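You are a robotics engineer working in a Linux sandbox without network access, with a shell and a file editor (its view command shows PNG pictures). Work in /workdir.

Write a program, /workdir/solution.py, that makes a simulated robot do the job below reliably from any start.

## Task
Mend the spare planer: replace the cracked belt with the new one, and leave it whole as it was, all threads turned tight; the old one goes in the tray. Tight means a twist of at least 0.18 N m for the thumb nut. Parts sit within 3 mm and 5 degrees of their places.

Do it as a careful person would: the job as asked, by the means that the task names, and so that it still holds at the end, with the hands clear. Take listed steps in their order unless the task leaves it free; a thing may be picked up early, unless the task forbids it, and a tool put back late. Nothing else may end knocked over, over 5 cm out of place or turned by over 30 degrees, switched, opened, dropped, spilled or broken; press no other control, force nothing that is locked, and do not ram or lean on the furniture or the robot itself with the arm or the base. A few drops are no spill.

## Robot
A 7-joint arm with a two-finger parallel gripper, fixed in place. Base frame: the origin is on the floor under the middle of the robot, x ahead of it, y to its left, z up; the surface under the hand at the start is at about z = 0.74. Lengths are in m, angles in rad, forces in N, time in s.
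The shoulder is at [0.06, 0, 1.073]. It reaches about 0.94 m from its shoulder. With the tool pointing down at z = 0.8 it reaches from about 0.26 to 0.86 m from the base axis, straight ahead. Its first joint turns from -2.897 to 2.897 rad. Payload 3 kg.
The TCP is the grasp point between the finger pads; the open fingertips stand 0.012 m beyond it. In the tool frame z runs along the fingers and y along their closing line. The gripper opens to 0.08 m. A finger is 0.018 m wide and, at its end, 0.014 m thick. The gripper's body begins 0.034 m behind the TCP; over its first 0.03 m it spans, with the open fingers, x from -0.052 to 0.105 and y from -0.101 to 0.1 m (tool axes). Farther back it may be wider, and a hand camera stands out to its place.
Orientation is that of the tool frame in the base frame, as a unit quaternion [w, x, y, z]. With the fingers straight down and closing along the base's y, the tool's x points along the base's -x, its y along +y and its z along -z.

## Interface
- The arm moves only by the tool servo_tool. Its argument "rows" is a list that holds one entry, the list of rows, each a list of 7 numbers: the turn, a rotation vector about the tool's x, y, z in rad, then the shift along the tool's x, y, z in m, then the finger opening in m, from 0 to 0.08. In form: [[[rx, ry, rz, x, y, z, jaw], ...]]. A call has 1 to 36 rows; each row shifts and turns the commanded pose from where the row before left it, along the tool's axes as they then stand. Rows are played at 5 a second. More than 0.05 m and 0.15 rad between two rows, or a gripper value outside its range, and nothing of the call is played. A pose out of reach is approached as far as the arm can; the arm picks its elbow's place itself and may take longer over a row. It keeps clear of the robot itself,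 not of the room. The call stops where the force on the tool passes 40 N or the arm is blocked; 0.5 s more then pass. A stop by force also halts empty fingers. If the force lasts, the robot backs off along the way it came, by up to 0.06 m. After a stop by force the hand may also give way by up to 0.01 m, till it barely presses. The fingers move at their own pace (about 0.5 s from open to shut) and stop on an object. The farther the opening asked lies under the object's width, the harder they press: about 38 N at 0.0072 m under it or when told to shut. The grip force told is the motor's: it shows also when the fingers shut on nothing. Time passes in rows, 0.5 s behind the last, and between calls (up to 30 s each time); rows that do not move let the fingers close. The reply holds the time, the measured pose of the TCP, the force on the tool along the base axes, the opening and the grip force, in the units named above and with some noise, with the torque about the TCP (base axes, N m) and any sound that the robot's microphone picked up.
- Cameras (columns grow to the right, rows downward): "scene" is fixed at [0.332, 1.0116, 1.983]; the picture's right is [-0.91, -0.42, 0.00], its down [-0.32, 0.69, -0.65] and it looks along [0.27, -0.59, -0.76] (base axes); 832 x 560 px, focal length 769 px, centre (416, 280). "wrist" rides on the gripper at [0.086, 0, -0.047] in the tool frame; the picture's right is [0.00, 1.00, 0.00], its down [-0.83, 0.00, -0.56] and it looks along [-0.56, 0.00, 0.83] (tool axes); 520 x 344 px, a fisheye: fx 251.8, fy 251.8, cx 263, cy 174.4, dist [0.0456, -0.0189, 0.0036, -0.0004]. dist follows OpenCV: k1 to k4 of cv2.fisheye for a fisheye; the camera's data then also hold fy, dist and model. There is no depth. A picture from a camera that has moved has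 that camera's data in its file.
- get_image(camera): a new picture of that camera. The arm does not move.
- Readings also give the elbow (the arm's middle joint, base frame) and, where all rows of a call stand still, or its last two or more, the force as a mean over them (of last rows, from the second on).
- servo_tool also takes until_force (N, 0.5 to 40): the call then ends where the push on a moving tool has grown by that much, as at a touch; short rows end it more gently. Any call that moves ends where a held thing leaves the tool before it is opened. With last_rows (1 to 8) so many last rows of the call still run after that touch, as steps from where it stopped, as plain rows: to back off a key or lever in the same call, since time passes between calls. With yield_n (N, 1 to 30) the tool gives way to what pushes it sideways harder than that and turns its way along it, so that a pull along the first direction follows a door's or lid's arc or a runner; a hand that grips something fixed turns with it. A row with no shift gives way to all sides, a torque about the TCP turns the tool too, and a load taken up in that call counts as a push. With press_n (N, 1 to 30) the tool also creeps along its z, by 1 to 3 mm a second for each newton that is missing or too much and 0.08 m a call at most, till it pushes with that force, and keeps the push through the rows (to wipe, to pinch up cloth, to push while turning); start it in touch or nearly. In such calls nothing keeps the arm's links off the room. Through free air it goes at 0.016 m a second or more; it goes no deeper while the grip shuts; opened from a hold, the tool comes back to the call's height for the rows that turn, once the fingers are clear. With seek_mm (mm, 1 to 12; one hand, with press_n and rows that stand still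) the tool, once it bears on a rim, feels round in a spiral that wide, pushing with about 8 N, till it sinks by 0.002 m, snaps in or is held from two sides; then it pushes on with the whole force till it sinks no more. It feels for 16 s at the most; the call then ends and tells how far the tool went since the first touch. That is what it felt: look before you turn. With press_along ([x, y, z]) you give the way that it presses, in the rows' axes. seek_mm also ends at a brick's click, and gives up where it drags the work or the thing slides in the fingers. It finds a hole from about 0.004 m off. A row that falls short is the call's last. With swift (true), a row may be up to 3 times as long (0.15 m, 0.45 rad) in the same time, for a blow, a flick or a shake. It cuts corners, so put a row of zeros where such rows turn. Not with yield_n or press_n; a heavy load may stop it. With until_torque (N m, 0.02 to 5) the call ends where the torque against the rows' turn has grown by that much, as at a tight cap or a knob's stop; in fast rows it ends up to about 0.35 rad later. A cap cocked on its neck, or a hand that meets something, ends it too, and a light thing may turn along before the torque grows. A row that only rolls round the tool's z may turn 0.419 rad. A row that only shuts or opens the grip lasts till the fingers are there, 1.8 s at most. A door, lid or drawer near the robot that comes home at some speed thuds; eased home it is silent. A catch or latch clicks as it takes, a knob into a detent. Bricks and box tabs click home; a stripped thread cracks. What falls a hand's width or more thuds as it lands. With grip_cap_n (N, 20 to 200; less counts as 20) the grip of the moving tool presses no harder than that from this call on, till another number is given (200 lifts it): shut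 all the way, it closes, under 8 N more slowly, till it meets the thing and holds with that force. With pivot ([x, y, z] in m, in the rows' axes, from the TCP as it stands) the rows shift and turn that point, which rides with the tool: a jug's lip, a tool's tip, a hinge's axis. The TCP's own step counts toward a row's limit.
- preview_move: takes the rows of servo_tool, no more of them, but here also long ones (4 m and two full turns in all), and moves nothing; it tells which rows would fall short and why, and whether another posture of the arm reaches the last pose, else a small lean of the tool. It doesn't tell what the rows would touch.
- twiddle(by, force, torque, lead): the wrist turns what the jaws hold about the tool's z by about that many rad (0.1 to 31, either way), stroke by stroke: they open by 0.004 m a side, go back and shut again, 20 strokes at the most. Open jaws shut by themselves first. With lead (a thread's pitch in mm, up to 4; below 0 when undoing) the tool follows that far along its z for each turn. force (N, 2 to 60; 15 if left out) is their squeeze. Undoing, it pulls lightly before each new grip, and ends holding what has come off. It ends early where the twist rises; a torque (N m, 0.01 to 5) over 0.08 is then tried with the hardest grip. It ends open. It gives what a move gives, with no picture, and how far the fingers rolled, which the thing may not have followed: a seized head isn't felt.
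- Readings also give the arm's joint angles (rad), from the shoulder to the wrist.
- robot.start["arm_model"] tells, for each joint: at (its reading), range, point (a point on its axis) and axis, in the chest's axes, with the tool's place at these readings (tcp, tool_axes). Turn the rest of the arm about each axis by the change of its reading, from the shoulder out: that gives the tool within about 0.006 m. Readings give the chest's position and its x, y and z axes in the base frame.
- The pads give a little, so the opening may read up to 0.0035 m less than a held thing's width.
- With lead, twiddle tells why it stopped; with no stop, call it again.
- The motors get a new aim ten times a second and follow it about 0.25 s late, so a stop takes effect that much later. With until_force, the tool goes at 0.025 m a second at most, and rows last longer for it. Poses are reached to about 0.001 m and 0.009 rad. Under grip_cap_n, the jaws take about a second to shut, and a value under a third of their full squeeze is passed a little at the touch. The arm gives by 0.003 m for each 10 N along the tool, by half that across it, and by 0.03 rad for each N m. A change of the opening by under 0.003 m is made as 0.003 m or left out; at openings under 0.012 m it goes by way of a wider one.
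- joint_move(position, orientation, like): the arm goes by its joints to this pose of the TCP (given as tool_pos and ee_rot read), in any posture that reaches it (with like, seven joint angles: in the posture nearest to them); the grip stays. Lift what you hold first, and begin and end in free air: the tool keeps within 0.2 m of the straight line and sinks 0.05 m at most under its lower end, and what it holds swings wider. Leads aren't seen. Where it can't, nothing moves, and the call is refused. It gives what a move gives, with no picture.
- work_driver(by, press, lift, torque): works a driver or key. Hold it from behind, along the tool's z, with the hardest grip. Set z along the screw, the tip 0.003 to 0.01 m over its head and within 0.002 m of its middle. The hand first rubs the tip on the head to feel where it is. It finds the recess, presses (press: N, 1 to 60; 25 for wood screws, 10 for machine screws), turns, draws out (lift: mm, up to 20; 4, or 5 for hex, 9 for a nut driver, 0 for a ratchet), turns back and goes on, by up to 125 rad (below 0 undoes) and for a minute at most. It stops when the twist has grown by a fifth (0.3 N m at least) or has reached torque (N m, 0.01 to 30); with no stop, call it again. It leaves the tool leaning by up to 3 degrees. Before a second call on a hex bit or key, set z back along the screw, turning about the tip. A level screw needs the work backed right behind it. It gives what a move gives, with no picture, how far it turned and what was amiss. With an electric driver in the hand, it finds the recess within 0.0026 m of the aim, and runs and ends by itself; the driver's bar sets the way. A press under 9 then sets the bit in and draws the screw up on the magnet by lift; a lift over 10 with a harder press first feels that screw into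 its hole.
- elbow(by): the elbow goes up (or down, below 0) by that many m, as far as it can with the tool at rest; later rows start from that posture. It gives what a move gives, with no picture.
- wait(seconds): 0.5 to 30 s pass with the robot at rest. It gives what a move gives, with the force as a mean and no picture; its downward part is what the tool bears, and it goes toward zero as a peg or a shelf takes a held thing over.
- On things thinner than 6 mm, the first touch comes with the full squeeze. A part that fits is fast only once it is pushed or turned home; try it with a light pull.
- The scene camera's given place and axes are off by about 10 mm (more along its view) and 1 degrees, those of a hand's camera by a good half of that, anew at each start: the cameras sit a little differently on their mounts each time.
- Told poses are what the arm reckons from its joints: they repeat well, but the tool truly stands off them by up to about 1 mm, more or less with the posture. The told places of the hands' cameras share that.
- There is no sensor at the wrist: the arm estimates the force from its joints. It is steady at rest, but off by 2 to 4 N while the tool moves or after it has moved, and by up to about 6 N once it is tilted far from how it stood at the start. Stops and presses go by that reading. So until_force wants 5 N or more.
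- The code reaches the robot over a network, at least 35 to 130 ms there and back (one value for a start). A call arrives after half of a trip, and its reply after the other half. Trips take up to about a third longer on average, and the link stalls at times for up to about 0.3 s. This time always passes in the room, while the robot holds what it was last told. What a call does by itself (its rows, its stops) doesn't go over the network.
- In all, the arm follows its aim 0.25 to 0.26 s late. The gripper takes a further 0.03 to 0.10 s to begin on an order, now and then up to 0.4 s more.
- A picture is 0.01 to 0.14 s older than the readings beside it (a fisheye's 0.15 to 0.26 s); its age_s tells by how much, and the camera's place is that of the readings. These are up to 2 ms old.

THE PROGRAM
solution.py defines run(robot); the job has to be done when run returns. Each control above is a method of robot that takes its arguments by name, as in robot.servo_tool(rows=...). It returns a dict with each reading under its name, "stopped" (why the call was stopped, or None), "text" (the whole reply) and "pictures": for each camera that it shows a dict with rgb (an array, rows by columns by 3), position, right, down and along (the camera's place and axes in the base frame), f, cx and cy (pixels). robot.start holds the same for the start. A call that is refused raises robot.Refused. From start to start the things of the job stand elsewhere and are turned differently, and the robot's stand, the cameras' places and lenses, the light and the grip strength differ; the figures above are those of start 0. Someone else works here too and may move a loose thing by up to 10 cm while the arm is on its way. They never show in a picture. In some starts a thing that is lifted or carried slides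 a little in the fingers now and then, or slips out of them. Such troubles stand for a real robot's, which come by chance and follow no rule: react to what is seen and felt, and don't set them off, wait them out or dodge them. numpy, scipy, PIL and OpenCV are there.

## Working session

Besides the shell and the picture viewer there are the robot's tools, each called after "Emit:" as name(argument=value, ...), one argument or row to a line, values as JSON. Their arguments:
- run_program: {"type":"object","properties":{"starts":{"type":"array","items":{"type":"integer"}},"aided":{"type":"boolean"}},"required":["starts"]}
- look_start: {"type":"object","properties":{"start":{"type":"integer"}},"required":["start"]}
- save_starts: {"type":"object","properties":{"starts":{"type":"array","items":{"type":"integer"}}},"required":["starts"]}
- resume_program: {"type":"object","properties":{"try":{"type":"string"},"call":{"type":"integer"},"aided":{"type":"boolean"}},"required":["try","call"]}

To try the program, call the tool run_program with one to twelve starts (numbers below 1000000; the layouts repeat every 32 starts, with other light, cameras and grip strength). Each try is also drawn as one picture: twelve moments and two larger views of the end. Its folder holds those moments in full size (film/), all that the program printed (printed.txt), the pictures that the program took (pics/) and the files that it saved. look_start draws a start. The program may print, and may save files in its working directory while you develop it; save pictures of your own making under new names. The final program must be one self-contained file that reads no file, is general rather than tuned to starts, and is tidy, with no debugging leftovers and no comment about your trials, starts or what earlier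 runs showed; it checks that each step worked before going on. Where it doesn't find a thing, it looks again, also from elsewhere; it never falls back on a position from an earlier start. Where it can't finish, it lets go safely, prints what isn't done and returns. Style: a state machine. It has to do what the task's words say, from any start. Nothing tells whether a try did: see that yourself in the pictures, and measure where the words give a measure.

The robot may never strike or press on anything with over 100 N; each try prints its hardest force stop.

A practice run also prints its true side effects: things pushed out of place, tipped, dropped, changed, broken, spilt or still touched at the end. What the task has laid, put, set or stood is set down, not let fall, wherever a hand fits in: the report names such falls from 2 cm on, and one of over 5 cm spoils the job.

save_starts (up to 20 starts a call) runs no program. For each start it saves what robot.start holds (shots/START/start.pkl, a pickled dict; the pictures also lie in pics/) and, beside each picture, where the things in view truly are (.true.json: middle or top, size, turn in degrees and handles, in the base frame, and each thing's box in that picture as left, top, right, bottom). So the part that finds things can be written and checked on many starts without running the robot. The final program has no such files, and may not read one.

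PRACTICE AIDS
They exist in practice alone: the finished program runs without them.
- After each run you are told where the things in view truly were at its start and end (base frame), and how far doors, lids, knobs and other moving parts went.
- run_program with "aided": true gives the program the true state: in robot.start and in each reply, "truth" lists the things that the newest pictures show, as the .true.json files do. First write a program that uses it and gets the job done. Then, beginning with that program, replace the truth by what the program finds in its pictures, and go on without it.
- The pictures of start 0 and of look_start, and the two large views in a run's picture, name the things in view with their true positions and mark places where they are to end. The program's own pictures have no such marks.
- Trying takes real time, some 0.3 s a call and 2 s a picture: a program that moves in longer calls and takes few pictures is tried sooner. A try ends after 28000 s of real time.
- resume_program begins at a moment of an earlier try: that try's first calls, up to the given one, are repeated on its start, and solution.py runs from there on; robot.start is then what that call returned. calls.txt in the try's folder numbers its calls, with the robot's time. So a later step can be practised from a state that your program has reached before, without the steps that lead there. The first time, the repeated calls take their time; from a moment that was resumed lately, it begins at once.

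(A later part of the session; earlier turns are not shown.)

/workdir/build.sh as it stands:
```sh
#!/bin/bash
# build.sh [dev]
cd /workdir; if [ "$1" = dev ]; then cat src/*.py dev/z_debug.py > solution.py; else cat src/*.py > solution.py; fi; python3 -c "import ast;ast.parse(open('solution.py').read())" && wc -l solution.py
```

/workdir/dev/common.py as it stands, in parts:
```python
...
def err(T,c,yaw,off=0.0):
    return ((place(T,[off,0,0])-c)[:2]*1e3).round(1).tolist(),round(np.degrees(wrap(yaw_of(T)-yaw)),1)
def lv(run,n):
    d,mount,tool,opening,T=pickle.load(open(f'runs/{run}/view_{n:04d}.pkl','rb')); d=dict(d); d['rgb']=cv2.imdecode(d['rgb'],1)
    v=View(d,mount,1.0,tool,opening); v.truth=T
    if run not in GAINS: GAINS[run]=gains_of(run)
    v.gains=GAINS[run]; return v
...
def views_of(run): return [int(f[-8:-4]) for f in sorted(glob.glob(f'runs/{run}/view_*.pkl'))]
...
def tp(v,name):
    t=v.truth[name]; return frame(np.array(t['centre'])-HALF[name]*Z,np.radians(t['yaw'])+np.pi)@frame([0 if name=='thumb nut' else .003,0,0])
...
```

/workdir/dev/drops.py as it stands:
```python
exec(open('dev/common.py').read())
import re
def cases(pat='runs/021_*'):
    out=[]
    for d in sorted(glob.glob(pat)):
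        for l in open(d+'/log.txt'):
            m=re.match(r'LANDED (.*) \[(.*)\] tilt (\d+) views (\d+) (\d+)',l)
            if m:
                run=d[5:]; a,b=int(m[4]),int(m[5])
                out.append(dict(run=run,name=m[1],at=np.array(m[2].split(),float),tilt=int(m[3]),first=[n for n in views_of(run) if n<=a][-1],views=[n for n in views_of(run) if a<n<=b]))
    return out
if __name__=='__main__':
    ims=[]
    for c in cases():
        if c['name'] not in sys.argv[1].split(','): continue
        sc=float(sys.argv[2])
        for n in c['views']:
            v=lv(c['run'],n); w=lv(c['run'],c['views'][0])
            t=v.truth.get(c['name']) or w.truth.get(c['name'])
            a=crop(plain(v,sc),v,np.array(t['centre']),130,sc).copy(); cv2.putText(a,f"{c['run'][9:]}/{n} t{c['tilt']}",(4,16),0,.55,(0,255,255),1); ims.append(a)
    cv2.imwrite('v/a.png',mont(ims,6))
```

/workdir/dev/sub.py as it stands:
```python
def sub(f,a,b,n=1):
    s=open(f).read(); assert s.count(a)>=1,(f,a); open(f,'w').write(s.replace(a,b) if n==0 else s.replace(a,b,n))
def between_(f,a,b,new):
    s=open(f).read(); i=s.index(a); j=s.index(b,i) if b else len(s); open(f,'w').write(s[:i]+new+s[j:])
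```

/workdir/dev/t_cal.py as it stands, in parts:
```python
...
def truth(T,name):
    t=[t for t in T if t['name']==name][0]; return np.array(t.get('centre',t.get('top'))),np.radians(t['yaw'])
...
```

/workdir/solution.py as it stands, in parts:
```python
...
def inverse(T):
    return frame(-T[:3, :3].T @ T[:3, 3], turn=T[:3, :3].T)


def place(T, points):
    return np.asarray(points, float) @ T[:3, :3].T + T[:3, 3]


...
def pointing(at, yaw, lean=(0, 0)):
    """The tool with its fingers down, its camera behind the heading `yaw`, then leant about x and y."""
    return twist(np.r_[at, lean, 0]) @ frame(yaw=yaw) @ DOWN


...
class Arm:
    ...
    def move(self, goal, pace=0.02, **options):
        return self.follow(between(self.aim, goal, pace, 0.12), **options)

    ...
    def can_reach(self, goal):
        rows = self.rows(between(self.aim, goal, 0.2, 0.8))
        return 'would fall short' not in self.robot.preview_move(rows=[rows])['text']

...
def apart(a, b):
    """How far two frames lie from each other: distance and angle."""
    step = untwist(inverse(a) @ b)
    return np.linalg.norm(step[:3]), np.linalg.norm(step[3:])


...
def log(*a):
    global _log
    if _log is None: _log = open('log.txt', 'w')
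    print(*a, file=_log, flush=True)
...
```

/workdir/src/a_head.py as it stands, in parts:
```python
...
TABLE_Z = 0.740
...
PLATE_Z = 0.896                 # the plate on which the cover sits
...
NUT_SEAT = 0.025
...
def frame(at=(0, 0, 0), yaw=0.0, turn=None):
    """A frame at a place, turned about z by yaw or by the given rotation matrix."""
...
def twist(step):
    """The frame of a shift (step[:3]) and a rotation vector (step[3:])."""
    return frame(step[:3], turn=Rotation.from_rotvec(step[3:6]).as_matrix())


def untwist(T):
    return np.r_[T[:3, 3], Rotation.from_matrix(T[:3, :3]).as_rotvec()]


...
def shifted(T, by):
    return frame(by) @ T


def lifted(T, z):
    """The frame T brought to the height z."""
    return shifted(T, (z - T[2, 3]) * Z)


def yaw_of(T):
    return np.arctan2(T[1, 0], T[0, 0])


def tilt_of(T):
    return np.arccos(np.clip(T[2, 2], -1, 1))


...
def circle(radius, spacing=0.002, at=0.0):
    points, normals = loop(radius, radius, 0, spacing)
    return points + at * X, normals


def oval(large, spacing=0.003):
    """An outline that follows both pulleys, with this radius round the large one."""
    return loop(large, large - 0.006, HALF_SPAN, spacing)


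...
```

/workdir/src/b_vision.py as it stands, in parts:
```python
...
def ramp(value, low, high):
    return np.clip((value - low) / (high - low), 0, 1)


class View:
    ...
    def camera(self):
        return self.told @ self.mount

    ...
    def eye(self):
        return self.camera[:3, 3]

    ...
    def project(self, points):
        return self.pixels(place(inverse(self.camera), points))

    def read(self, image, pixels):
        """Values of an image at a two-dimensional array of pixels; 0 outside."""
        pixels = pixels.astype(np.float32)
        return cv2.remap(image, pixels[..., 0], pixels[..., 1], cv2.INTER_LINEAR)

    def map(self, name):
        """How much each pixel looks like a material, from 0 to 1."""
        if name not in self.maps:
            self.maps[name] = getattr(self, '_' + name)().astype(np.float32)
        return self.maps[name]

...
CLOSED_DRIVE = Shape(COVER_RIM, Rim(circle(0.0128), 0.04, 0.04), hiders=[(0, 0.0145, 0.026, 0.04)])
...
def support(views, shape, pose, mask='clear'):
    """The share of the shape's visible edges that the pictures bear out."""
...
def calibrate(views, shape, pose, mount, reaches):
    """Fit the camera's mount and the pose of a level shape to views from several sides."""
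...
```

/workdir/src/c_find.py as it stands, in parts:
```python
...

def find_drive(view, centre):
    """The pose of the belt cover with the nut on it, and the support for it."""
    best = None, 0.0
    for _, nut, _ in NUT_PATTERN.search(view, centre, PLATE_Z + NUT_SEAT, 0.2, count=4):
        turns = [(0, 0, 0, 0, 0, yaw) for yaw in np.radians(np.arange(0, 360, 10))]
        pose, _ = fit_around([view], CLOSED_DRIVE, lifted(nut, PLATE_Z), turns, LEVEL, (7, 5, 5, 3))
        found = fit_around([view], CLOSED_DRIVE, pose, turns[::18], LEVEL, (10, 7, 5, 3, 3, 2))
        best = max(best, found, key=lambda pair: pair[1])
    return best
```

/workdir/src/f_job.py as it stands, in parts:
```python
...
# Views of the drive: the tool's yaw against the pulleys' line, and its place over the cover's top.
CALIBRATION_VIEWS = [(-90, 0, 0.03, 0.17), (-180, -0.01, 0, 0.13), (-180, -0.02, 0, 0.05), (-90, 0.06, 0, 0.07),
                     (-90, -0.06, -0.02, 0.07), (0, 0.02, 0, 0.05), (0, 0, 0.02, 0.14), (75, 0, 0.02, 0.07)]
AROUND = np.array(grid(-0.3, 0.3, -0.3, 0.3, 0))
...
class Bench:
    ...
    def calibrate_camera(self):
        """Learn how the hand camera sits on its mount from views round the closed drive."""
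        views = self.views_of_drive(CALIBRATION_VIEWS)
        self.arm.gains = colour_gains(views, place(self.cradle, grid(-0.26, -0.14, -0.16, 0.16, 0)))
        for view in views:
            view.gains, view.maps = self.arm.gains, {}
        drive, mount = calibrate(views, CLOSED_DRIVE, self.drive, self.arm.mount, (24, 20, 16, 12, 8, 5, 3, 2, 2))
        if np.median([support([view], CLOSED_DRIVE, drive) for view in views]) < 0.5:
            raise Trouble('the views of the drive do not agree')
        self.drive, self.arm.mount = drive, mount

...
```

```bash
cd /workdir && cat > dev/t_cal2.py <<'EOF'
exec(open('dev/common.py').read())
def calibrate2(views, pose, mount):
    order=sorted(views,key=lambda v:-v.eye[2])
    for count,reaches in STAGES:
        for v in views: v.mount=mount
        pose,mount=calibrate(order[:count],CLOSED_DRIVE,pose,mount,reaches)
    return pose,mount
STAGES=eval(sys.argv[1]); rng=np.random.default_rng(1); bad=0; n=0
runs=[d[5:] for d in sorted(glob.glob('runs/022_*')+glob.glob('runs/023_*')) if d!='runs/022_start30']
for run in runs:
    ns=views_of(run); first=[k for k in ns[:3] if abs(lv(run,k).tool[2,3]-PLATE_Z-.23)<.02][-1]; cal=[k for k in ns if k>first][:8]
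    v0=lv(run,first); views=[lv(run,k) for k in cal]; T=tp(v0,'belt cover'); told=[v.told for v in [v0]+views]; out=[]
    for trial in range(4):
        E=twist(np.r_[rng.normal(size=3)*[.004,.004,.008],rng.normal(size=3)*.008]*(trial>0))
        for v,t in zip([v0]+views,told): v.told=t@E; v.mount=np.eye(4)
        P,b=find_drive(v0,T[:3,3])
        ray=P[:3,3]+.025*Z-v0.eye; shift=ray*(PLATE_Z-P[2,3])/ray[2]*float(sys.argv[2])
        mount=frame(v0.camera[:3,:3].T@shift); D=lifted(shifted(P,shift),PLATE_Z)
        D,mount=calibrate2(views,D,mount); s=np.median([support([v],CLOSED_DRIVE,D) for v in views]); n+=1; bad+=s<.6
        out.append(round(s,2))
        if trial==0: out.append((err(D,T[:3,3],yaw_of(T)),(untwist(mount)*[1e3,1e3,1e3,57,57,57]).round(1).tolist()))
    print(run,out)
print('bad',bad,n)
EOF
python3 dev/t_cal2.py "[(8,(24,20,16,12,8,5,3,2,2))]" 0 | tail -1;python3 dev/t_cal2.py "[(3,(20,14,10,6,4)),(8,(20,14,10,7,5,3,2,2))]" 1
```

```text
022_start27 [0.91, (([1.1, -0.2], 0.1), [-0.9, 1.4, -6.1, 0.0, -0.1, 0.1]), 0.91, 0.91, 0.91]
022_start15 [0.88, (([-0.8, -0.8], 0.2), [-2.4, -6.9, -9.3, 0.0, -0.8, -0.5]), 0.88, 0.88, 0.88]
022_start17 [0.86, (([-0.6, 0.1], 0.0), [3.7, 1.5, -2.2, -0.0, -0.7, 0.8]), 0.85, 0.86, 0.86]
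022_start18 [0.89, (([-0.8, 0.2], 0.2), [5.1, 0.7, 5.2, 0.0, -0.1, -0.3]), 0.88, 0.88, 0.88]
022_start19 [0.85, (([0.1, -1.5], 0.2), [-3.7, 2.6, -12.3, 0.3, -0.0, -0.3]), 0.85, 0.85, 0.86]
022_start20 [0.89, (([-0.7, 1.0], 0.2), [-0.3, 6.5, -12.9, -0.0, 0.4, 0.3]), 0.89, 0.89, 0.89]
022_start22 [0.91, (([-0.6, 0.2], 0.4), [0.0, -1.4, -3.0, -0.1, 0.7, -0.6]), 0.91, 0.91, 0.91]
022_start23 [0.92, (([0.1, 0.0], 0.3), [2.9, -1.5, 4.4, 0.4, -0.2, -0.5]), 0.92, 0.92, 0.92]
022_start24 [0.93, (([-0.8, 0.2], 0.3), [0.3, -0.5, 0.9, -0.5, -0.1, 0.1]), 0.93, 0.93, 0.93]
022_start25 [0.87, (([-1.0, -0.3], 0.1), [1.1, -2.4, 3.7, 0.4, -0.2, -0.8]), 0.87, 0.88, 0.87]
022_start26 [0.9, (([0.3, 0.1], 0.1), [1.3, 0.0, -2.6, -0.0, 0.0, 0.6]), 0.9, 0.9, 0.91]
022_start27 [0.91, (([1.1, -0.2], 0.1), [-0.9, 1.4, -6.1, 0.0, -0.1, 0.0]), 0.91, 0.91, 0.91]Traceback (most recent call last):
  File "/workdir/dev/t_cal2.py", line 11, in <module>
    ns=views_of(run); first=[k for k in ns[:3] if abs(lv(run,k).tool[2,3]-PLATE_Z-.23)<.02][-1]; cal=[k for k in ns if k>first][:8]
                                                      ~~^^^^^^^
  File "<string>", line 11, in lv
  File "<string>", line 17, in gains_of
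  File "<string>", line 15, in load_state
IndexError: list index out of range
Traceback (most recent call last):
  File "/workdir/dev/t_cal2.py", line 11, in <module>
    ns=views_of(run); first=[k for k in ns[:3] if abs(lv(run,k).tool[2,3]-PLATE_Z-.23)<.02][-1]; cal=[k for k in ns if k>first][:8]
                                                      ~~^^^^^^^
  File "<string>", line 11, in lv
  File "<string>", line 17, in gains_of
  File "<string>", line 15, in load_state
IndexError: list index out of range
```

```bash
cd /workdir && cp runs/022_start30/state_0000_survey.pkl runs/023_start30/; python3 dev/t_cal2.py "[(8,(24,20,16,12,8,5,3,2,2))]" 0 | tail -2;python3 dev/t_cal2.py "[(3,(20,14,10,6,4)),(8,(20,14,10,7,5,3,2,2))]" 1 | tail -2
```

```text
023_start30 [0.45, (([-1.0, -3.6], 0.2), [-0.7, 1.5, 25.1, -0.0, 0.2, -0.3]), 0.13, 0.1, 0.1]
bad 4 48
023_start30 [0.94, (([0.8, -0.6], 0.2), [1.5, 3.7, 26.2, -0.0, 0.3, -0.3]), 0.12, 0.94, 0.94]
bad 1 48
```

```bash
cd /workdir && sed -i "s/^runs=.*/runs=sys.argv[3:]/; s/range(4)/range(16)/; s/out.append(round(s,2))/out.append(round(s,2) if s>.6 else (round(b,2),round(s,2),(E[:3,3]*1e3).round().tolist(),err(P,T[:3,3],yaw_of(T)),round(P[2,3]-PLATE_Z,3)))/" dev/t_cal2.py; python3 dev/t_cal2.py "[(3,(20,14,10,6,4)),(8,(20,14,10,7,5,3,2,2))]" 1 023_start30 022_start20
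```

```text
023_start30 [0.94, (([0.8, -0.6], 0.2), [1.5, 3.7, 26.2, -0.0, 0.3, -0.3]), 0.93, (0.92, 0.14, [-3.0, -1.0, -4.0], ([-21.6, -2.2], -0.0), 0.021), 0.94, (0.9, 0.18, [-11.0, -8.0, -1.0], ([-25.1, -9.1], -0.2), 0.016), (0.92, 0.23, [8.0, -4.0, -3.0], ([-24.8, 11.5], -0.6), 0.017), (0.91, 0.12, [-2.0, -7.0, 1.0], ([-23.1, -3.9], 0.0), 0.014), 0.94, 0.94, 0.94, 0.94, 0.94, 0.93, 0.94, 0.94, 0.94]
022_start20 [0.89, (([-0.7, 1.0], 0.2), [-0.3, 6.5, -12.9, -0.0, 0.4, 0.3]), 0.89, 0.89, 0.89, (0.95, 0.24, [6.0, -6.0, -20.0], ([-16.5, 9.2], 0.9), -0.003), 0.89, 0.89, 0.89, 0.89, 0.89, 0.89, 0.89, 0.89, 0.89, 0.89, 0.89]
bad 5 32
```

```bash
cd /workdir && cat > /tmp/e.py <<'EOF'
exec(open('dev/sub.py').read())
s=open('src/c_find.py').read()
s+='''

def calibrate_on_drive(views, drive):
    """The drive's pose and the camera's mount, from views of the closed drive; the first three are far ones.

    The far views give a first shift of the camera, with which all edges are then fitted.
    """
    sightings = [(view, *find_drive(view, drive[:3, 3], 0.06)) for view in views[:3]]
    sightings = [(view, pose) for view, pose, backed in sightings if backed > 0.5]
    mount = views[0].mount
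    if len(sightings) > 1:
        slopes = np.vstack([np.c_[X, Y, -view.camera[:3, :3]] for view, _ in sightings])
        x, y, *shift = np.linalg.lstsq(slopes, np.concatenate([pose[:3, 3] - PLATE_Z * Z for _, pose in sightings]))[0]
        drive, mount = frame([x, y, PLATE_Z], yaw_of(drive)), mount @ frame(shift)
    for view in views:
        view.mount = mount
    return calibrate(views, CLOSED_DRIVE, drive, mount, (24, 20, 16, 12, 8, 5, 3, 2, 2))
'''
s=s.replace("def find_drive(view, centre):","def find_drive(view, centre, radius=0.2):").replace("PLATE_Z + NUT_SEAT, 0.2, count=4","PLATE_Z + NUT_SEAT, radius, count=4")
open('src/c_find.py','w').write(s)
f='src/f_job.py'
sub(f,"calibrate(views, CLOSED_DRIVE, self.drive, self.arm.mount, (24, 20, 16, 12, 8, 5, 3, 2, 2))","calibrate_on_drive(views, self.drive)")
sub(f,"""[(-90, 0, 0.03, 0.17), (-180, -0.01, 0, 0.13), (-180, -0.02, 0, 0.05), (-90, 0.06, 0, 0.07),
                     (-90, -0.06, -0.02, 0.07), (0, 0.02, 0, 0.05), (0, 0, 0.02, 0.14), (75, 0, 0.02, 0.07)]""",
"""[(-90, 0, 0.03, 0.17), (-180, -0.01, 0, 0.14), (0, 0, 0.02, 0.14), (75, 0, 0.02, 0.07),
                     (0, 0.02, 0, 0.05), (-90, -0.06, -0.02, 0.07), (-90, 0.06, 0, 0.07), (-180, -0.02, 0, 0.05)]""")
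between_('dev/t_cal2.py',"        ray=P","; s=np.median","        D,mount=calibrate_on_drive(sorted(views,key=lambda v:-v.eye[2]),lifted(P,PLATE_Z))")
EOF
python3 /tmp/e.py; sed -i 's/\[.004,.004,.008\]/[.005,.005,.009]/' dev/t_cal2.py; time python3 dev/t_cal2.py 0 1 023_start30 022_start20 022_start19 022_start24
```

```text
023_start30 [0.94, (([0.8, -0.6], 0.2), [1.5, 3.7, 26.2, -0.0, 0.3, -0.3]), 0.94, 0.94, 0.94, 0.94, 0.94, 0.94, 0.94, 0.94, 0.94, 0.94, 0.94, 0.94, 0.94, 0.94, 0.94]
022_start20 [0.89, (([-0.7, 1.0], 0.2), [-0.3, 6.5, -12.9, -0.0, 0.4, 0.3]), 0.89, 0.89, 0.89, 0.89, 0.89, 0.89, 0.89, 0.89, 0.89, 0.89, 0.89, 0.89, 0.89, 0.89, 0.89]
022_start19 [0.85, (([0.1, -1.5], 0.2), [-3.7, 2.5, -12.3, 0.3, -0.0, -0.3]), 0.85, 0.85, 0.85, 0.86, 0.85, 0.86, 0.85, 0.85, 0.85, 0.85, 0.86, 0.86, 0.86, 0.85, 0.86]
022_start24 [0.93, (([-0.8, 0.2], 0.3), [0.3, -0.5, 0.9, -0.5, -0.1, 0.1]), 0.93, 0.93, 0.93, 0.93, 0.93, 0.93, 0.93, 0.93, 0.93, 0.93, 0.93, 0.93, 0.93, 0.93, 0.93]
bad 0 64
real	2m19.436s
user	2m19.480s
sys	0m0.072s
```

```bash
cd /workdir; ./build.sh dev; cat dev/z_probe.py >> solution.py
```

```text
1607 solution.py
```

Emit:
run_program(
  starts=[30],
  aided=true,
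)

```text
start 30: the program ran to its end; ended at 237 s after 139 calls; force stops 1, the hardest at 48 N; side effects: none; picture: runs/024_start30/film.png
truly, at the start (base frame, m): belt middle [0.799, 0.139, 0.746], turned -106.0 degrees; belt cover middle [0.744, -0.12, 0.908], turned -76.0 degrees; thumb nut middle [0.743, -0.117, 0.928], turned -90.0 degrees; service scrap top [0.768, -0.41, 0.744], turned -88.0 degrees
truly, at the end (base frame, m): belt middle [0.799, 0.139, 0.746], turned -106.0 degrees; belt cover middle [0.743, -0.12, 0.908], turned -76.0 degrees; thumb nut middle [0.742, -0.117, 0.928], turned -93.0 degrees; service scrap top [0.768, -0.41, 0.744], turned -88.0 degrees; spare planer middle [0.791, -0.134, 0.846], turned -90.0 degrees; tray middle [0.768, -0.41, 0.755], turned -88.0 degrees
```

```bash
cd /workdir && grep -E "PROBE|calib|find_pl|Error|Trouble" runs/024_start30/log.txt
```

```text
> find_planer [725.9 -117.3 896.0 yaw 103.8 tilt 0.0]
> calibrate_camera ('[744.2 -117.7 896.0 yaw 104.2 tilt 0.0]', array([ 1.3,  3.8, 26.2, -0. ,  0.3, -0.2]))
PROBE table 90 20 0 stop [-200.6   -0.    15.1] err 0.007 cam up
PROBE table 90 30 0 stop [-200.9    0.5   15.6] err 0.003 cam up
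PROBE table 90 45 0 stop [-200.     0.7   15.4] err 0.002 cam up
PROBE table 90 60 0 stop [-201.     0.1   22.6] err 0.006 cam up
PROBE table 90 -40 0 stop [-199.8   -0.4   23.8] err 0.006 cam down
PROBE table 90 -50 0 stop [-199.6    0.4   42. ] err 0.003 cam down
PROBE table 90 -60 0 stop [-200.1   -0.    61.1] err 0.007 cam down
PROBE table 90 -75 0 stop [-199.8    0.2   87.9] err 0.001 cam down
PROBE table 90 -20 0 stop [-200.1    0.5   15. ] err 0.006 cam down
PROBE table 90 -30 0 stop [-200.4    0.5   15.7] err 0.003 cam down
PROBE table 90 -45 0 stop [-199.8   -0.3   33.3] err 0.005 cam down
PROBE table 90 40 0 stop [-200.7   -0.2   15.6] err 0.003 cam up
PROBE table 90 50 0 stop [-200.5    0.9   14.9] err 0.001 cam up
PROBE table 90 60 0 stop [-200.3    0.3   22.9] err 0.005 cam up
PROBE table 90 75 0 stop [-200.1   -0.    38.9] err 0.006 cam up
PROBE table 0 0 25 stop [-219.9   -0.4   24. ] err 0.007 cam up
PROBE table 0 0 35 stop [-220.4    0.3   27.3] err 0.005 cam up
PROBE table 0 0 50 stop [-219.3    0.8   50.2] err 0.004 cam down
```

```bash
cd /workdir && grep -n -B3 -A2 -E "passed|blocked|40 N" runs/024_start30/log.txt | cut -c1-300 | head -20
```

```text
21-  #30 pic [('belt', [0.799, 0.139, 0.746], -106.0, 0), ('belt cover', [0.744, -0.12, 0.908], -76.0, 0), ('thumb nut', [0.743, -0.117, 0.928], -90.0, 0)]
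22-> calibrate_camera ('[744.2 -117.7 896.0 yaw 104.2 tilt 0.0]', array([ 1.3,  3.8, 26.2, -0. ,  0.3, -0.2]))
23-  #31 servo 1  t=49.5 p=[0.7309, -0.1363, 0.9709] F=[-1.3, -0.2, 1.8] w=0.0302
24:  #32 servo 3  t=50.9 p=[0.7334, -0.1368, 0.9482] F=[-1.2, -0.9, 2.6] w=0.0302 stops so far: 1, the hardest at 48 N stopped in row 3: the force on the tool passed its limit at 48 N (the readings are from after the stop); the commanded pose is now the measured one
25-  #34 servo 25  t=56.5 p=[0.5445, -0.1183, 0.9195] F=[-0.4, 0.3, 1.3] w=0.0302 stops so far: 1, the hardest at 48 N
26-  #35 servo 6  t=58.3 p=[0.5439, -0.1191, 0.8016] F=[-1.1, -0.5, 2.4] w=0.0302 stops so far: 1, the hardest at 48 N
```

```bash
cd /workdir && python3 - <<'EOF'
exec(open('dev/sub.py').read())
f='dev/z_probe.py'
between_(f,"        def touch","    except Exception",'''        arm.move(lifted(arm.aim, 1.02)); arm.move(pointing(place(C, [-0.22, 0, 0.25]), cy + 1.5))
        def touch(tag, T, way):
            G = shifted(T, C[:3, :3] @ way)
            top = lifted(T, 0.95)
            arm.move(lifted(arm.aim, 0.95))
            if not arm.can_reach(top): log('PROBE', tag, 'no reach'); return
            arm.move(top); arm.move(T)
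            stop = arm.move(G, 0.004, until_force=5)
            log('PROBE', tag, 'stop' if stop else 'free', (place(inverse(C), arm.pose[:3, 3]) * 1e3).round(1), 'err', np.round(apart(arm.pose, G)[1], 3), 'down in tool', (-arm.pose[2, :3]).round(3).tolist())
            arm.move(T)
        for psi in (20, 45, 70, 90, 110, 135, 160):
            for tilt in (50, 72):
                T = pointing(place(C, [-0.23, 0, 0.0019 * tilt]), cy + np.pi / 2) @ twist([0, 0, 0, 0, -np.radians(tilt), 0]) @ frame(yaw=-np.radians(psi))
                touch(f'table {psi} {tilt}', T, [0, 0, 0.01 - 0.0019 * tilt])
        for yaw, pitch, z in ((0, 0, 16), (0, -15, 18), (0, -25, 18), (0, -32, 19), (25, -32, 19), (50, -32, 19), (180, 30, 18), (180, 49, 18), (150, 49, 18), (0, 0, 48)):
            T = pointing(place(C, [-0.21, 0, z / 1e3]), cy + np.radians(yaw)) @ twist([0, 0, 0, 0, np.radians(pitch), 0])
            touch(f'wall {yaw} {pitch}', T, [0.14, 0, 0])
''')
EOF
./build.sh dev; cat dev/z_probe.py >> solution.py
```

```text
1607 solution.py
```

Emit:
run_program(
  starts=[15],
  aided=true,
)

```text
start 15: the program ran to its end; ended at 366 s after 174 calls; force stops 0; side effects: none; picture: runs/025_start15/film.png
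truly, at the start (base frame, m): belt middle [0.679, 0.426, 0.746], turned 36.0 degrees; belt cover middle [0.744, 0.03, 0.908], turned -76.0 degrees; thumb nut middle [0.743, 0.033, 0.928], turned -90.0 degrees; service scrap top [0.768, -0.26, 0.744], turned -88.0 degrees
truly, at the end (base frame, m): belt middle [0.679, 0.426, 0.746], turned 36.0 degrees; belt cover middle [0.746, 0.029, 0.908], turned -76.0 degrees; thumb nut middle [0.745, 0.032, 0.928], turned -90.0 degrees; spare planer middle [0.794, 0.015, 0.846], turned -90.0 degrees; tray middle [0.768, -0.26, 0.755], turned -88.0 degrees
```

```bash
cd /workdir && grep -E "PROBE|calib|find_pl|Error|Trouble" runs/025_start15/log.txt
```

```text
> find_planer [752.7 39.7 896.0 yaw 103.8 tilt 0.0]
> calibrate_camera ('[742.4 32.2 896.0 yaw 104.2 tilt 0.0]', array([-2.2, -6.9, -9.3, -0. , -0.9, -0.5]))
PROBE table 20 50 stop [-230.2    0.    39.2] err 0.007 down in tool [0.716, 0.267, 0.646]
PROBE table 20 72 stop [-230.8   -0.1   79.4] err 0.004 down in tool [0.893, 0.324, 0.311]
PROBE table 45 50 stop [-229.6    1.1   34.4] err 0.006 down in tool [0.54, 0.539, 0.646]
PROBE table 45 72 stop [-229.6    0.2   63.2] err 0.003 down in tool [0.672, 0.673, 0.308]
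PROBE table 70 50 stop [-229.8   -0.2   47.4] err 0.001 down in tool [0.261, 0.72, 0.643]
PROBE table 70 72 stop [-229.9   -0.3   79.7] err 0.003 down in tool [0.323, 0.894, 0.309]
PROBE table 90 50 stop [-230.7   -0.3   49.5] err 0.003 down in tool [0.002, 0.767, 0.642]
PROBE table 90 72 stop [-230.    -0.3   81.9] err 0.006 down in tool [0.005, 0.95, 0.313]
PROBE table 110 50 stop [-229.5   -0.6   48. ] err 0.004 down in tool [-0.265, 0.717, 0.644]
PROBE table 110 72 stop [-230.1    0.    80.1] err 0.006 down in tool [-0.32, 0.896, 0.307]
PROBE table 135 50 stop [-230.1   -0.3   34.8] err 0.008 down in tool [-0.544, 0.535, 0.646]
PROBE table 135 72 no reach
PROBE table 160 50 stop [-230.1    0.2   21.7] err 0.005 down in tool [-0.722, 0.258, 0.642]
PROBE table 160 72 stop [-229.6   -0.3   37.3] err 0.005 down in tool [-0.891, 0.329, 0.312]
PROBE wall 0 0 stop [-107.     0.3   16.6] err 0.01 down in tool [0.008, -0.0, 1.0]
PROBE wall 0 -15 stop [-94.3   0.1  18.5] err 0.002 down in tool [0.258, 0.001, 0.966]
PROBE wall 0 -25 stop [-83.5  -0.4  17.8] err 0.004 down in tool [0.422, -0.002, 0.907]
PROBE wall 0 -32 stop [-75.6  -0.3  20.2] err 0.005 down in tool [0.532, 0.004, 0.847]
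PROBE wall 25 -32 stop [-89.8   0.4  18.7] err 0.01 down in tool [0.535, -0.0, 0.845]
PROBE wall 50 -32 stop [-125.6    0.6   18.3] err 0.002 down in tool [0.53, 0.002, 0.848]
PROBE wall 180 30 stop [-100.4    1.1   18.4] err 0.002 down in tool [-0.5, -0.002, 0.866]
PROBE wall 180 49 free [-71.2  -0.2  17.7] err 0.007 down in tool [-0.751, 0.001, 0.66]
PROBE wall 150 49 stop [-86.4   0.1  18.3] err 0.003 down in tool [-0.754, -0.002, 0.657]
PROBE wall 0 0 stop [-90.1   0.4  48.3] err 0.005 down in tool [0.004, -0.002, 1.0]
```

```bash
cd /workdir
cat > dev/n_find.py <<'EOF'
class Volume:
    """How much each cell of a box looks like a material, in several views at once."""

    def __init__(self, views, material, low, high, cell):
        self.low, self.cell = low, cell
        self.points = np.stack(np.meshgrid(*[np.arange(a, b, cell) for a, b in zip(low, high)], indexing='ij'), -1)
        rows = self.points.reshape(len(self.points), -1, 3)
        likes = np.sort([view.read(view.map(material) * view.map('clear'), view.project(rows)) for view in views], 0)
        self.values = np.pad((MIX[0] * likes[0] + MIX[1] * likes[1] + MIX[2] * likes[2]).reshape(self.points.shape[:3]), 1, mode='edge')

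    def at(self, points):
        cells = np.clip(((points - self.low) / self.cell + 1.5).astype(np.int32), 0, np.array(self.values.shape) - 1)
        return self.values[cells[..., 0], cells[..., 1], cells[..., 2]]

    def score(self, body, turns, places):
        figure, ground = (np.einsum('nij,kj->nki', turns, points, optimize=True) + places[:, None] for points in body)
        sunk = ramp(self.low[2] - figure[..., 2].min(1), 0.002, 0.01)
        return self.at(figure).mean(1) - self.at(ground).mean(1) - sunk

    def poses(self, body, count):
        random = np.random.default_rng(0)
        values = self.values[1:-1, 1:-1, 1:-1]
        stands_out = np.maximum(values - ndimage.uniform_filter(values, (SZ[0], SZ[0], 1)), 0).ravel().astype(float) ** 2 + 1e-9
        tries = 30000
        seeds = self.points.reshape(-1, 3)[random.choice(len(stands_out), tries, p=stands_out / stands_out.sum())]
        tilts = random.normal(size=(tries, 3)) * [1, 1, 0] * random.choice([0.02, 0.3, 1.0], (tries, 1))
        turns = (Rotation.from_rotvec(tilts) * Rotation.from_rotvec(random.uniform(-np.pi, np.pi, (tries, 1)) * Z)).as_matrix()
        places = seeds - np.einsum('nij,nj->ni', turns, random.choice(body[0], tries))
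        scores = self.score(body, turns, places)
        for keep, step in ((400, 0.006), (300, 0.005), (200, 0.004), (150, 0.003), (100, 0.003), (80, 0.002), (60, 0.002), (60, 0.001)):
            best = np.argsort(-scores)[:keep]
            noise = random.normal(size=(keep, 40, 6)) * step
            noise[:, 0] = 0
            spins = Rotation.from_rotvec((noise[..., 3:] * [50, 20, 20]).reshape(-1, 3)).as_matrix().reshape(keep, 40, 3, 3)
            turns, places = turns[best, None] @ spins, places[best, None] + noise[..., :3]
            scores = self.score(body, turns.reshape(-1, 3, 3), places.reshape(-1, 3)).reshape(keep, 40)
            pick = np.arange(keep), scores.argmax(1)
            turns, places, scores = turns[pick], places[pick], scores[pick]
        found = []
        for k in np.argsort(-scores):
            pose = frame(places[k], turn=turns[k])
            if len(found) < count and all(np.linalg.norm(places[k] - other[:3, 3]) > 0.008 or abs(turns[k][:, 2] @ other[:3, 2]) < 0.95 for _, other in found):
                found.append((scores[k], pose))
        return found

def at_heights(outline, *heights):
    return np.vstack([outline[0] + z * Z for z in heights])
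BELT_BODY=(at_heights(oval(.019,.012),-.003,.003),np.vstack([oval(.028,.016)[0],oval(.010,.016)[0]]))
BODY={'belt':BELT_BODY,'cracked belt':BELT_BODY,'belt cover':(at_heights(oval(.021,.016),-.008,.008),at_heights(oval(.034,.012),0)),
 'thumb nut':(at_heights(circle(.008,.008),-.002,.005),at_heights(circle(.019,.01),.002))}
MAT={'belt':'yellow','cracked belt':'dark','belt cover':'black','thumb nut':'brass'}
from scipy import ndimage
MIX=[.5,.5,0]; SZ=[15]
EOF
cat > dev/t_vol.py <<'EOF'
__name__='x'; exec(open('dev/drops.py').read()); exec(open('dev/n_find.py').read())
MIX[:]=eval(sys.argv[1])
for c in sorted(cases(),key=lambda c:c['name']):
    if len(sys.argv)>2 and c['name'] not in sys.argv[2].split(','): continue
    vs=[lv(c['run'],n) for n in c['views']]; t=[v.truth[c['name']] for v in vs if c['name'] in v.truth][0]; ce=np.array(t['centre'])
    p=ce+[.02,-.03,0]; t0=time.time()
    V=Volume(vs,MAT[c['name']],np.r_[p[:2]-.16,TABLE_Z],np.r_[p[:2]+.16,.97],.003); t1=time.time()
    F=V.poses(BODY[c['name']],4)
    print(c['run'][9:],c['name'],'tilt',t['tilt'],f'{t1-t0:.1f}+{time.time()-t1:.1f}s',[(round(s,2),round(np.linalg.norm(P[:3,3]-ce)*1e3),round(np.degrees(tilt_of(P)))) for s,P in F])
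EOF
python3 dev/t_vol.py "[.5,.5,0]"
```

```text
10 belt tilt 0 0.3+0.3s [(0.99, 4, 5), (0.83, 7, 15), (0.65, 6, 4)]
11 belt tilt 90 0.2+0.2s [(0.4, 20, 8), (0.4, 20, 21), (0.39, 23, 20), (0.38, 27, 17)]
13 belt tilt 48 0.2+0.2s [(0.83, 2, 41), (0.7, 7, 42), (0.62, 10, 38), (0.6, 16, 2)]
9 belt tilt 180 0.2+0.2s [(0.99, 4, 6), (0.69, 6, 5), (0.64, 14, 9)]
10 belt cover tilt 0 0.2+0.2s [(0.85, 7, 6), (0.83, 3, 20), (0.81, 7, 2)]
11 belt cover tilt 0 0.2+0.2s [(0.96, 8, 23), (0.95, 8, 39)]
13 belt cover tilt 0 0.2+0.2s [(0.97, 2, 2), (0.96, 5, 22), (0.95, 5, 17), (0.93, 11, 7)]
14 belt cover tilt 28 0.2+0.2s [(0.97, 6, 9), (0.96, 10, 30), (0.96, 7, 18), (0.95, 4, 34)]
15 belt cover tilt 0 0.2+0.2s [(0.88, 5, 1), (0.87, 6, 21), (0.84, 5, 4)]
16 belt cover tilt 180 0.2+0.2s [(0.96, 9, 26), (0.95, 6, 15), (0.95, 7, 10), (0.93, 8, 7)]
7 belt cover tilt 0 0.2+0.2s [(0.99, 8, 17), (0.99, 5, 7), (0.99, 1, 27), (0.98, 5, 44)]
8 belt cover tilt 0 0.2+0.2s [(1.0, 8, 27), (1.0, 8, 23), (0.98, 4, 22), (0.98, 6, 10)]
9 belt cover tilt 180 0.2+0.2s [(0.87, 7, 21), (0.86, 6, 2), (0.81, 7, 3)]
10 cracked belt tilt 180 0.2+0.3s [(0.28, 3, 6), (0.21, 147, 39), (0.2, 149, 16), (0.2, 157, 68)]
11 cracked belt tilt 29 0.2+0.2s [(0.25, 154, 61), (0.25, 148, 123), (0.25, 147, 106), (0.24, 156, 44)]
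16 cracked belt tilt 180 0.2+0.3s [(0.29, 4, 7), (0.26, 15, 26), (0.24, 116, 90), (0.22, 21, 29)]
9 cracked belt tilt 0 0.2+0.3s [(0.36, 179, 36), (0.36, 182, 40), (0.31, 167, 37), (0.29, 170, 52)]
10 thumb nut tilt 29 0.2+0.1s [(1.0, 5, 19), (1.0, 10, 50), (1.0, 8, 24), (1.0, 1, 33)]
13 thumb nut tilt 180 0.2+0.1s [(1.0, 3, 16), (1.0, 6, 5), (1.0, 2, 15), (1.0, 4, 25)]
14 thumb nut tilt 90 0.2+0.1s [(0.89, 3, 29), (0.87, 1, 24), (0.87, 1, 40), (0.87, 3, 55)]
15 thumb nut tilt 0 0.2+0.1s [(1.0, 3, 24), (1.0, 4, 1), (1.0, 2, 38), (1.0, 2, 37)]
16 thumb nut tilt 0 0.2+0.1s [(1.0, 6, 12), (1.0, 5, 27), (1.0, 4, 10), (1.0, 6, 28)]
7 thumb nut tilt 0 0.2+0.1s [(1.0, 2, 1), (1.0, 4, 42), (1.0, 3, 19), (1.0, 4, 21)]
8 thumb nut tilt 180 0.2+0.1s [(1.0, 2, 2), (1.0, 2, 19), (1.0, 4, 25), (1.0, 2, 142)]
9 thumb nut tilt 0 0.2+0.1s [(1.0, 4, 40), (1.0, 4, 22), (1.0, 4, 28), (1.0, 2, 43)]
```

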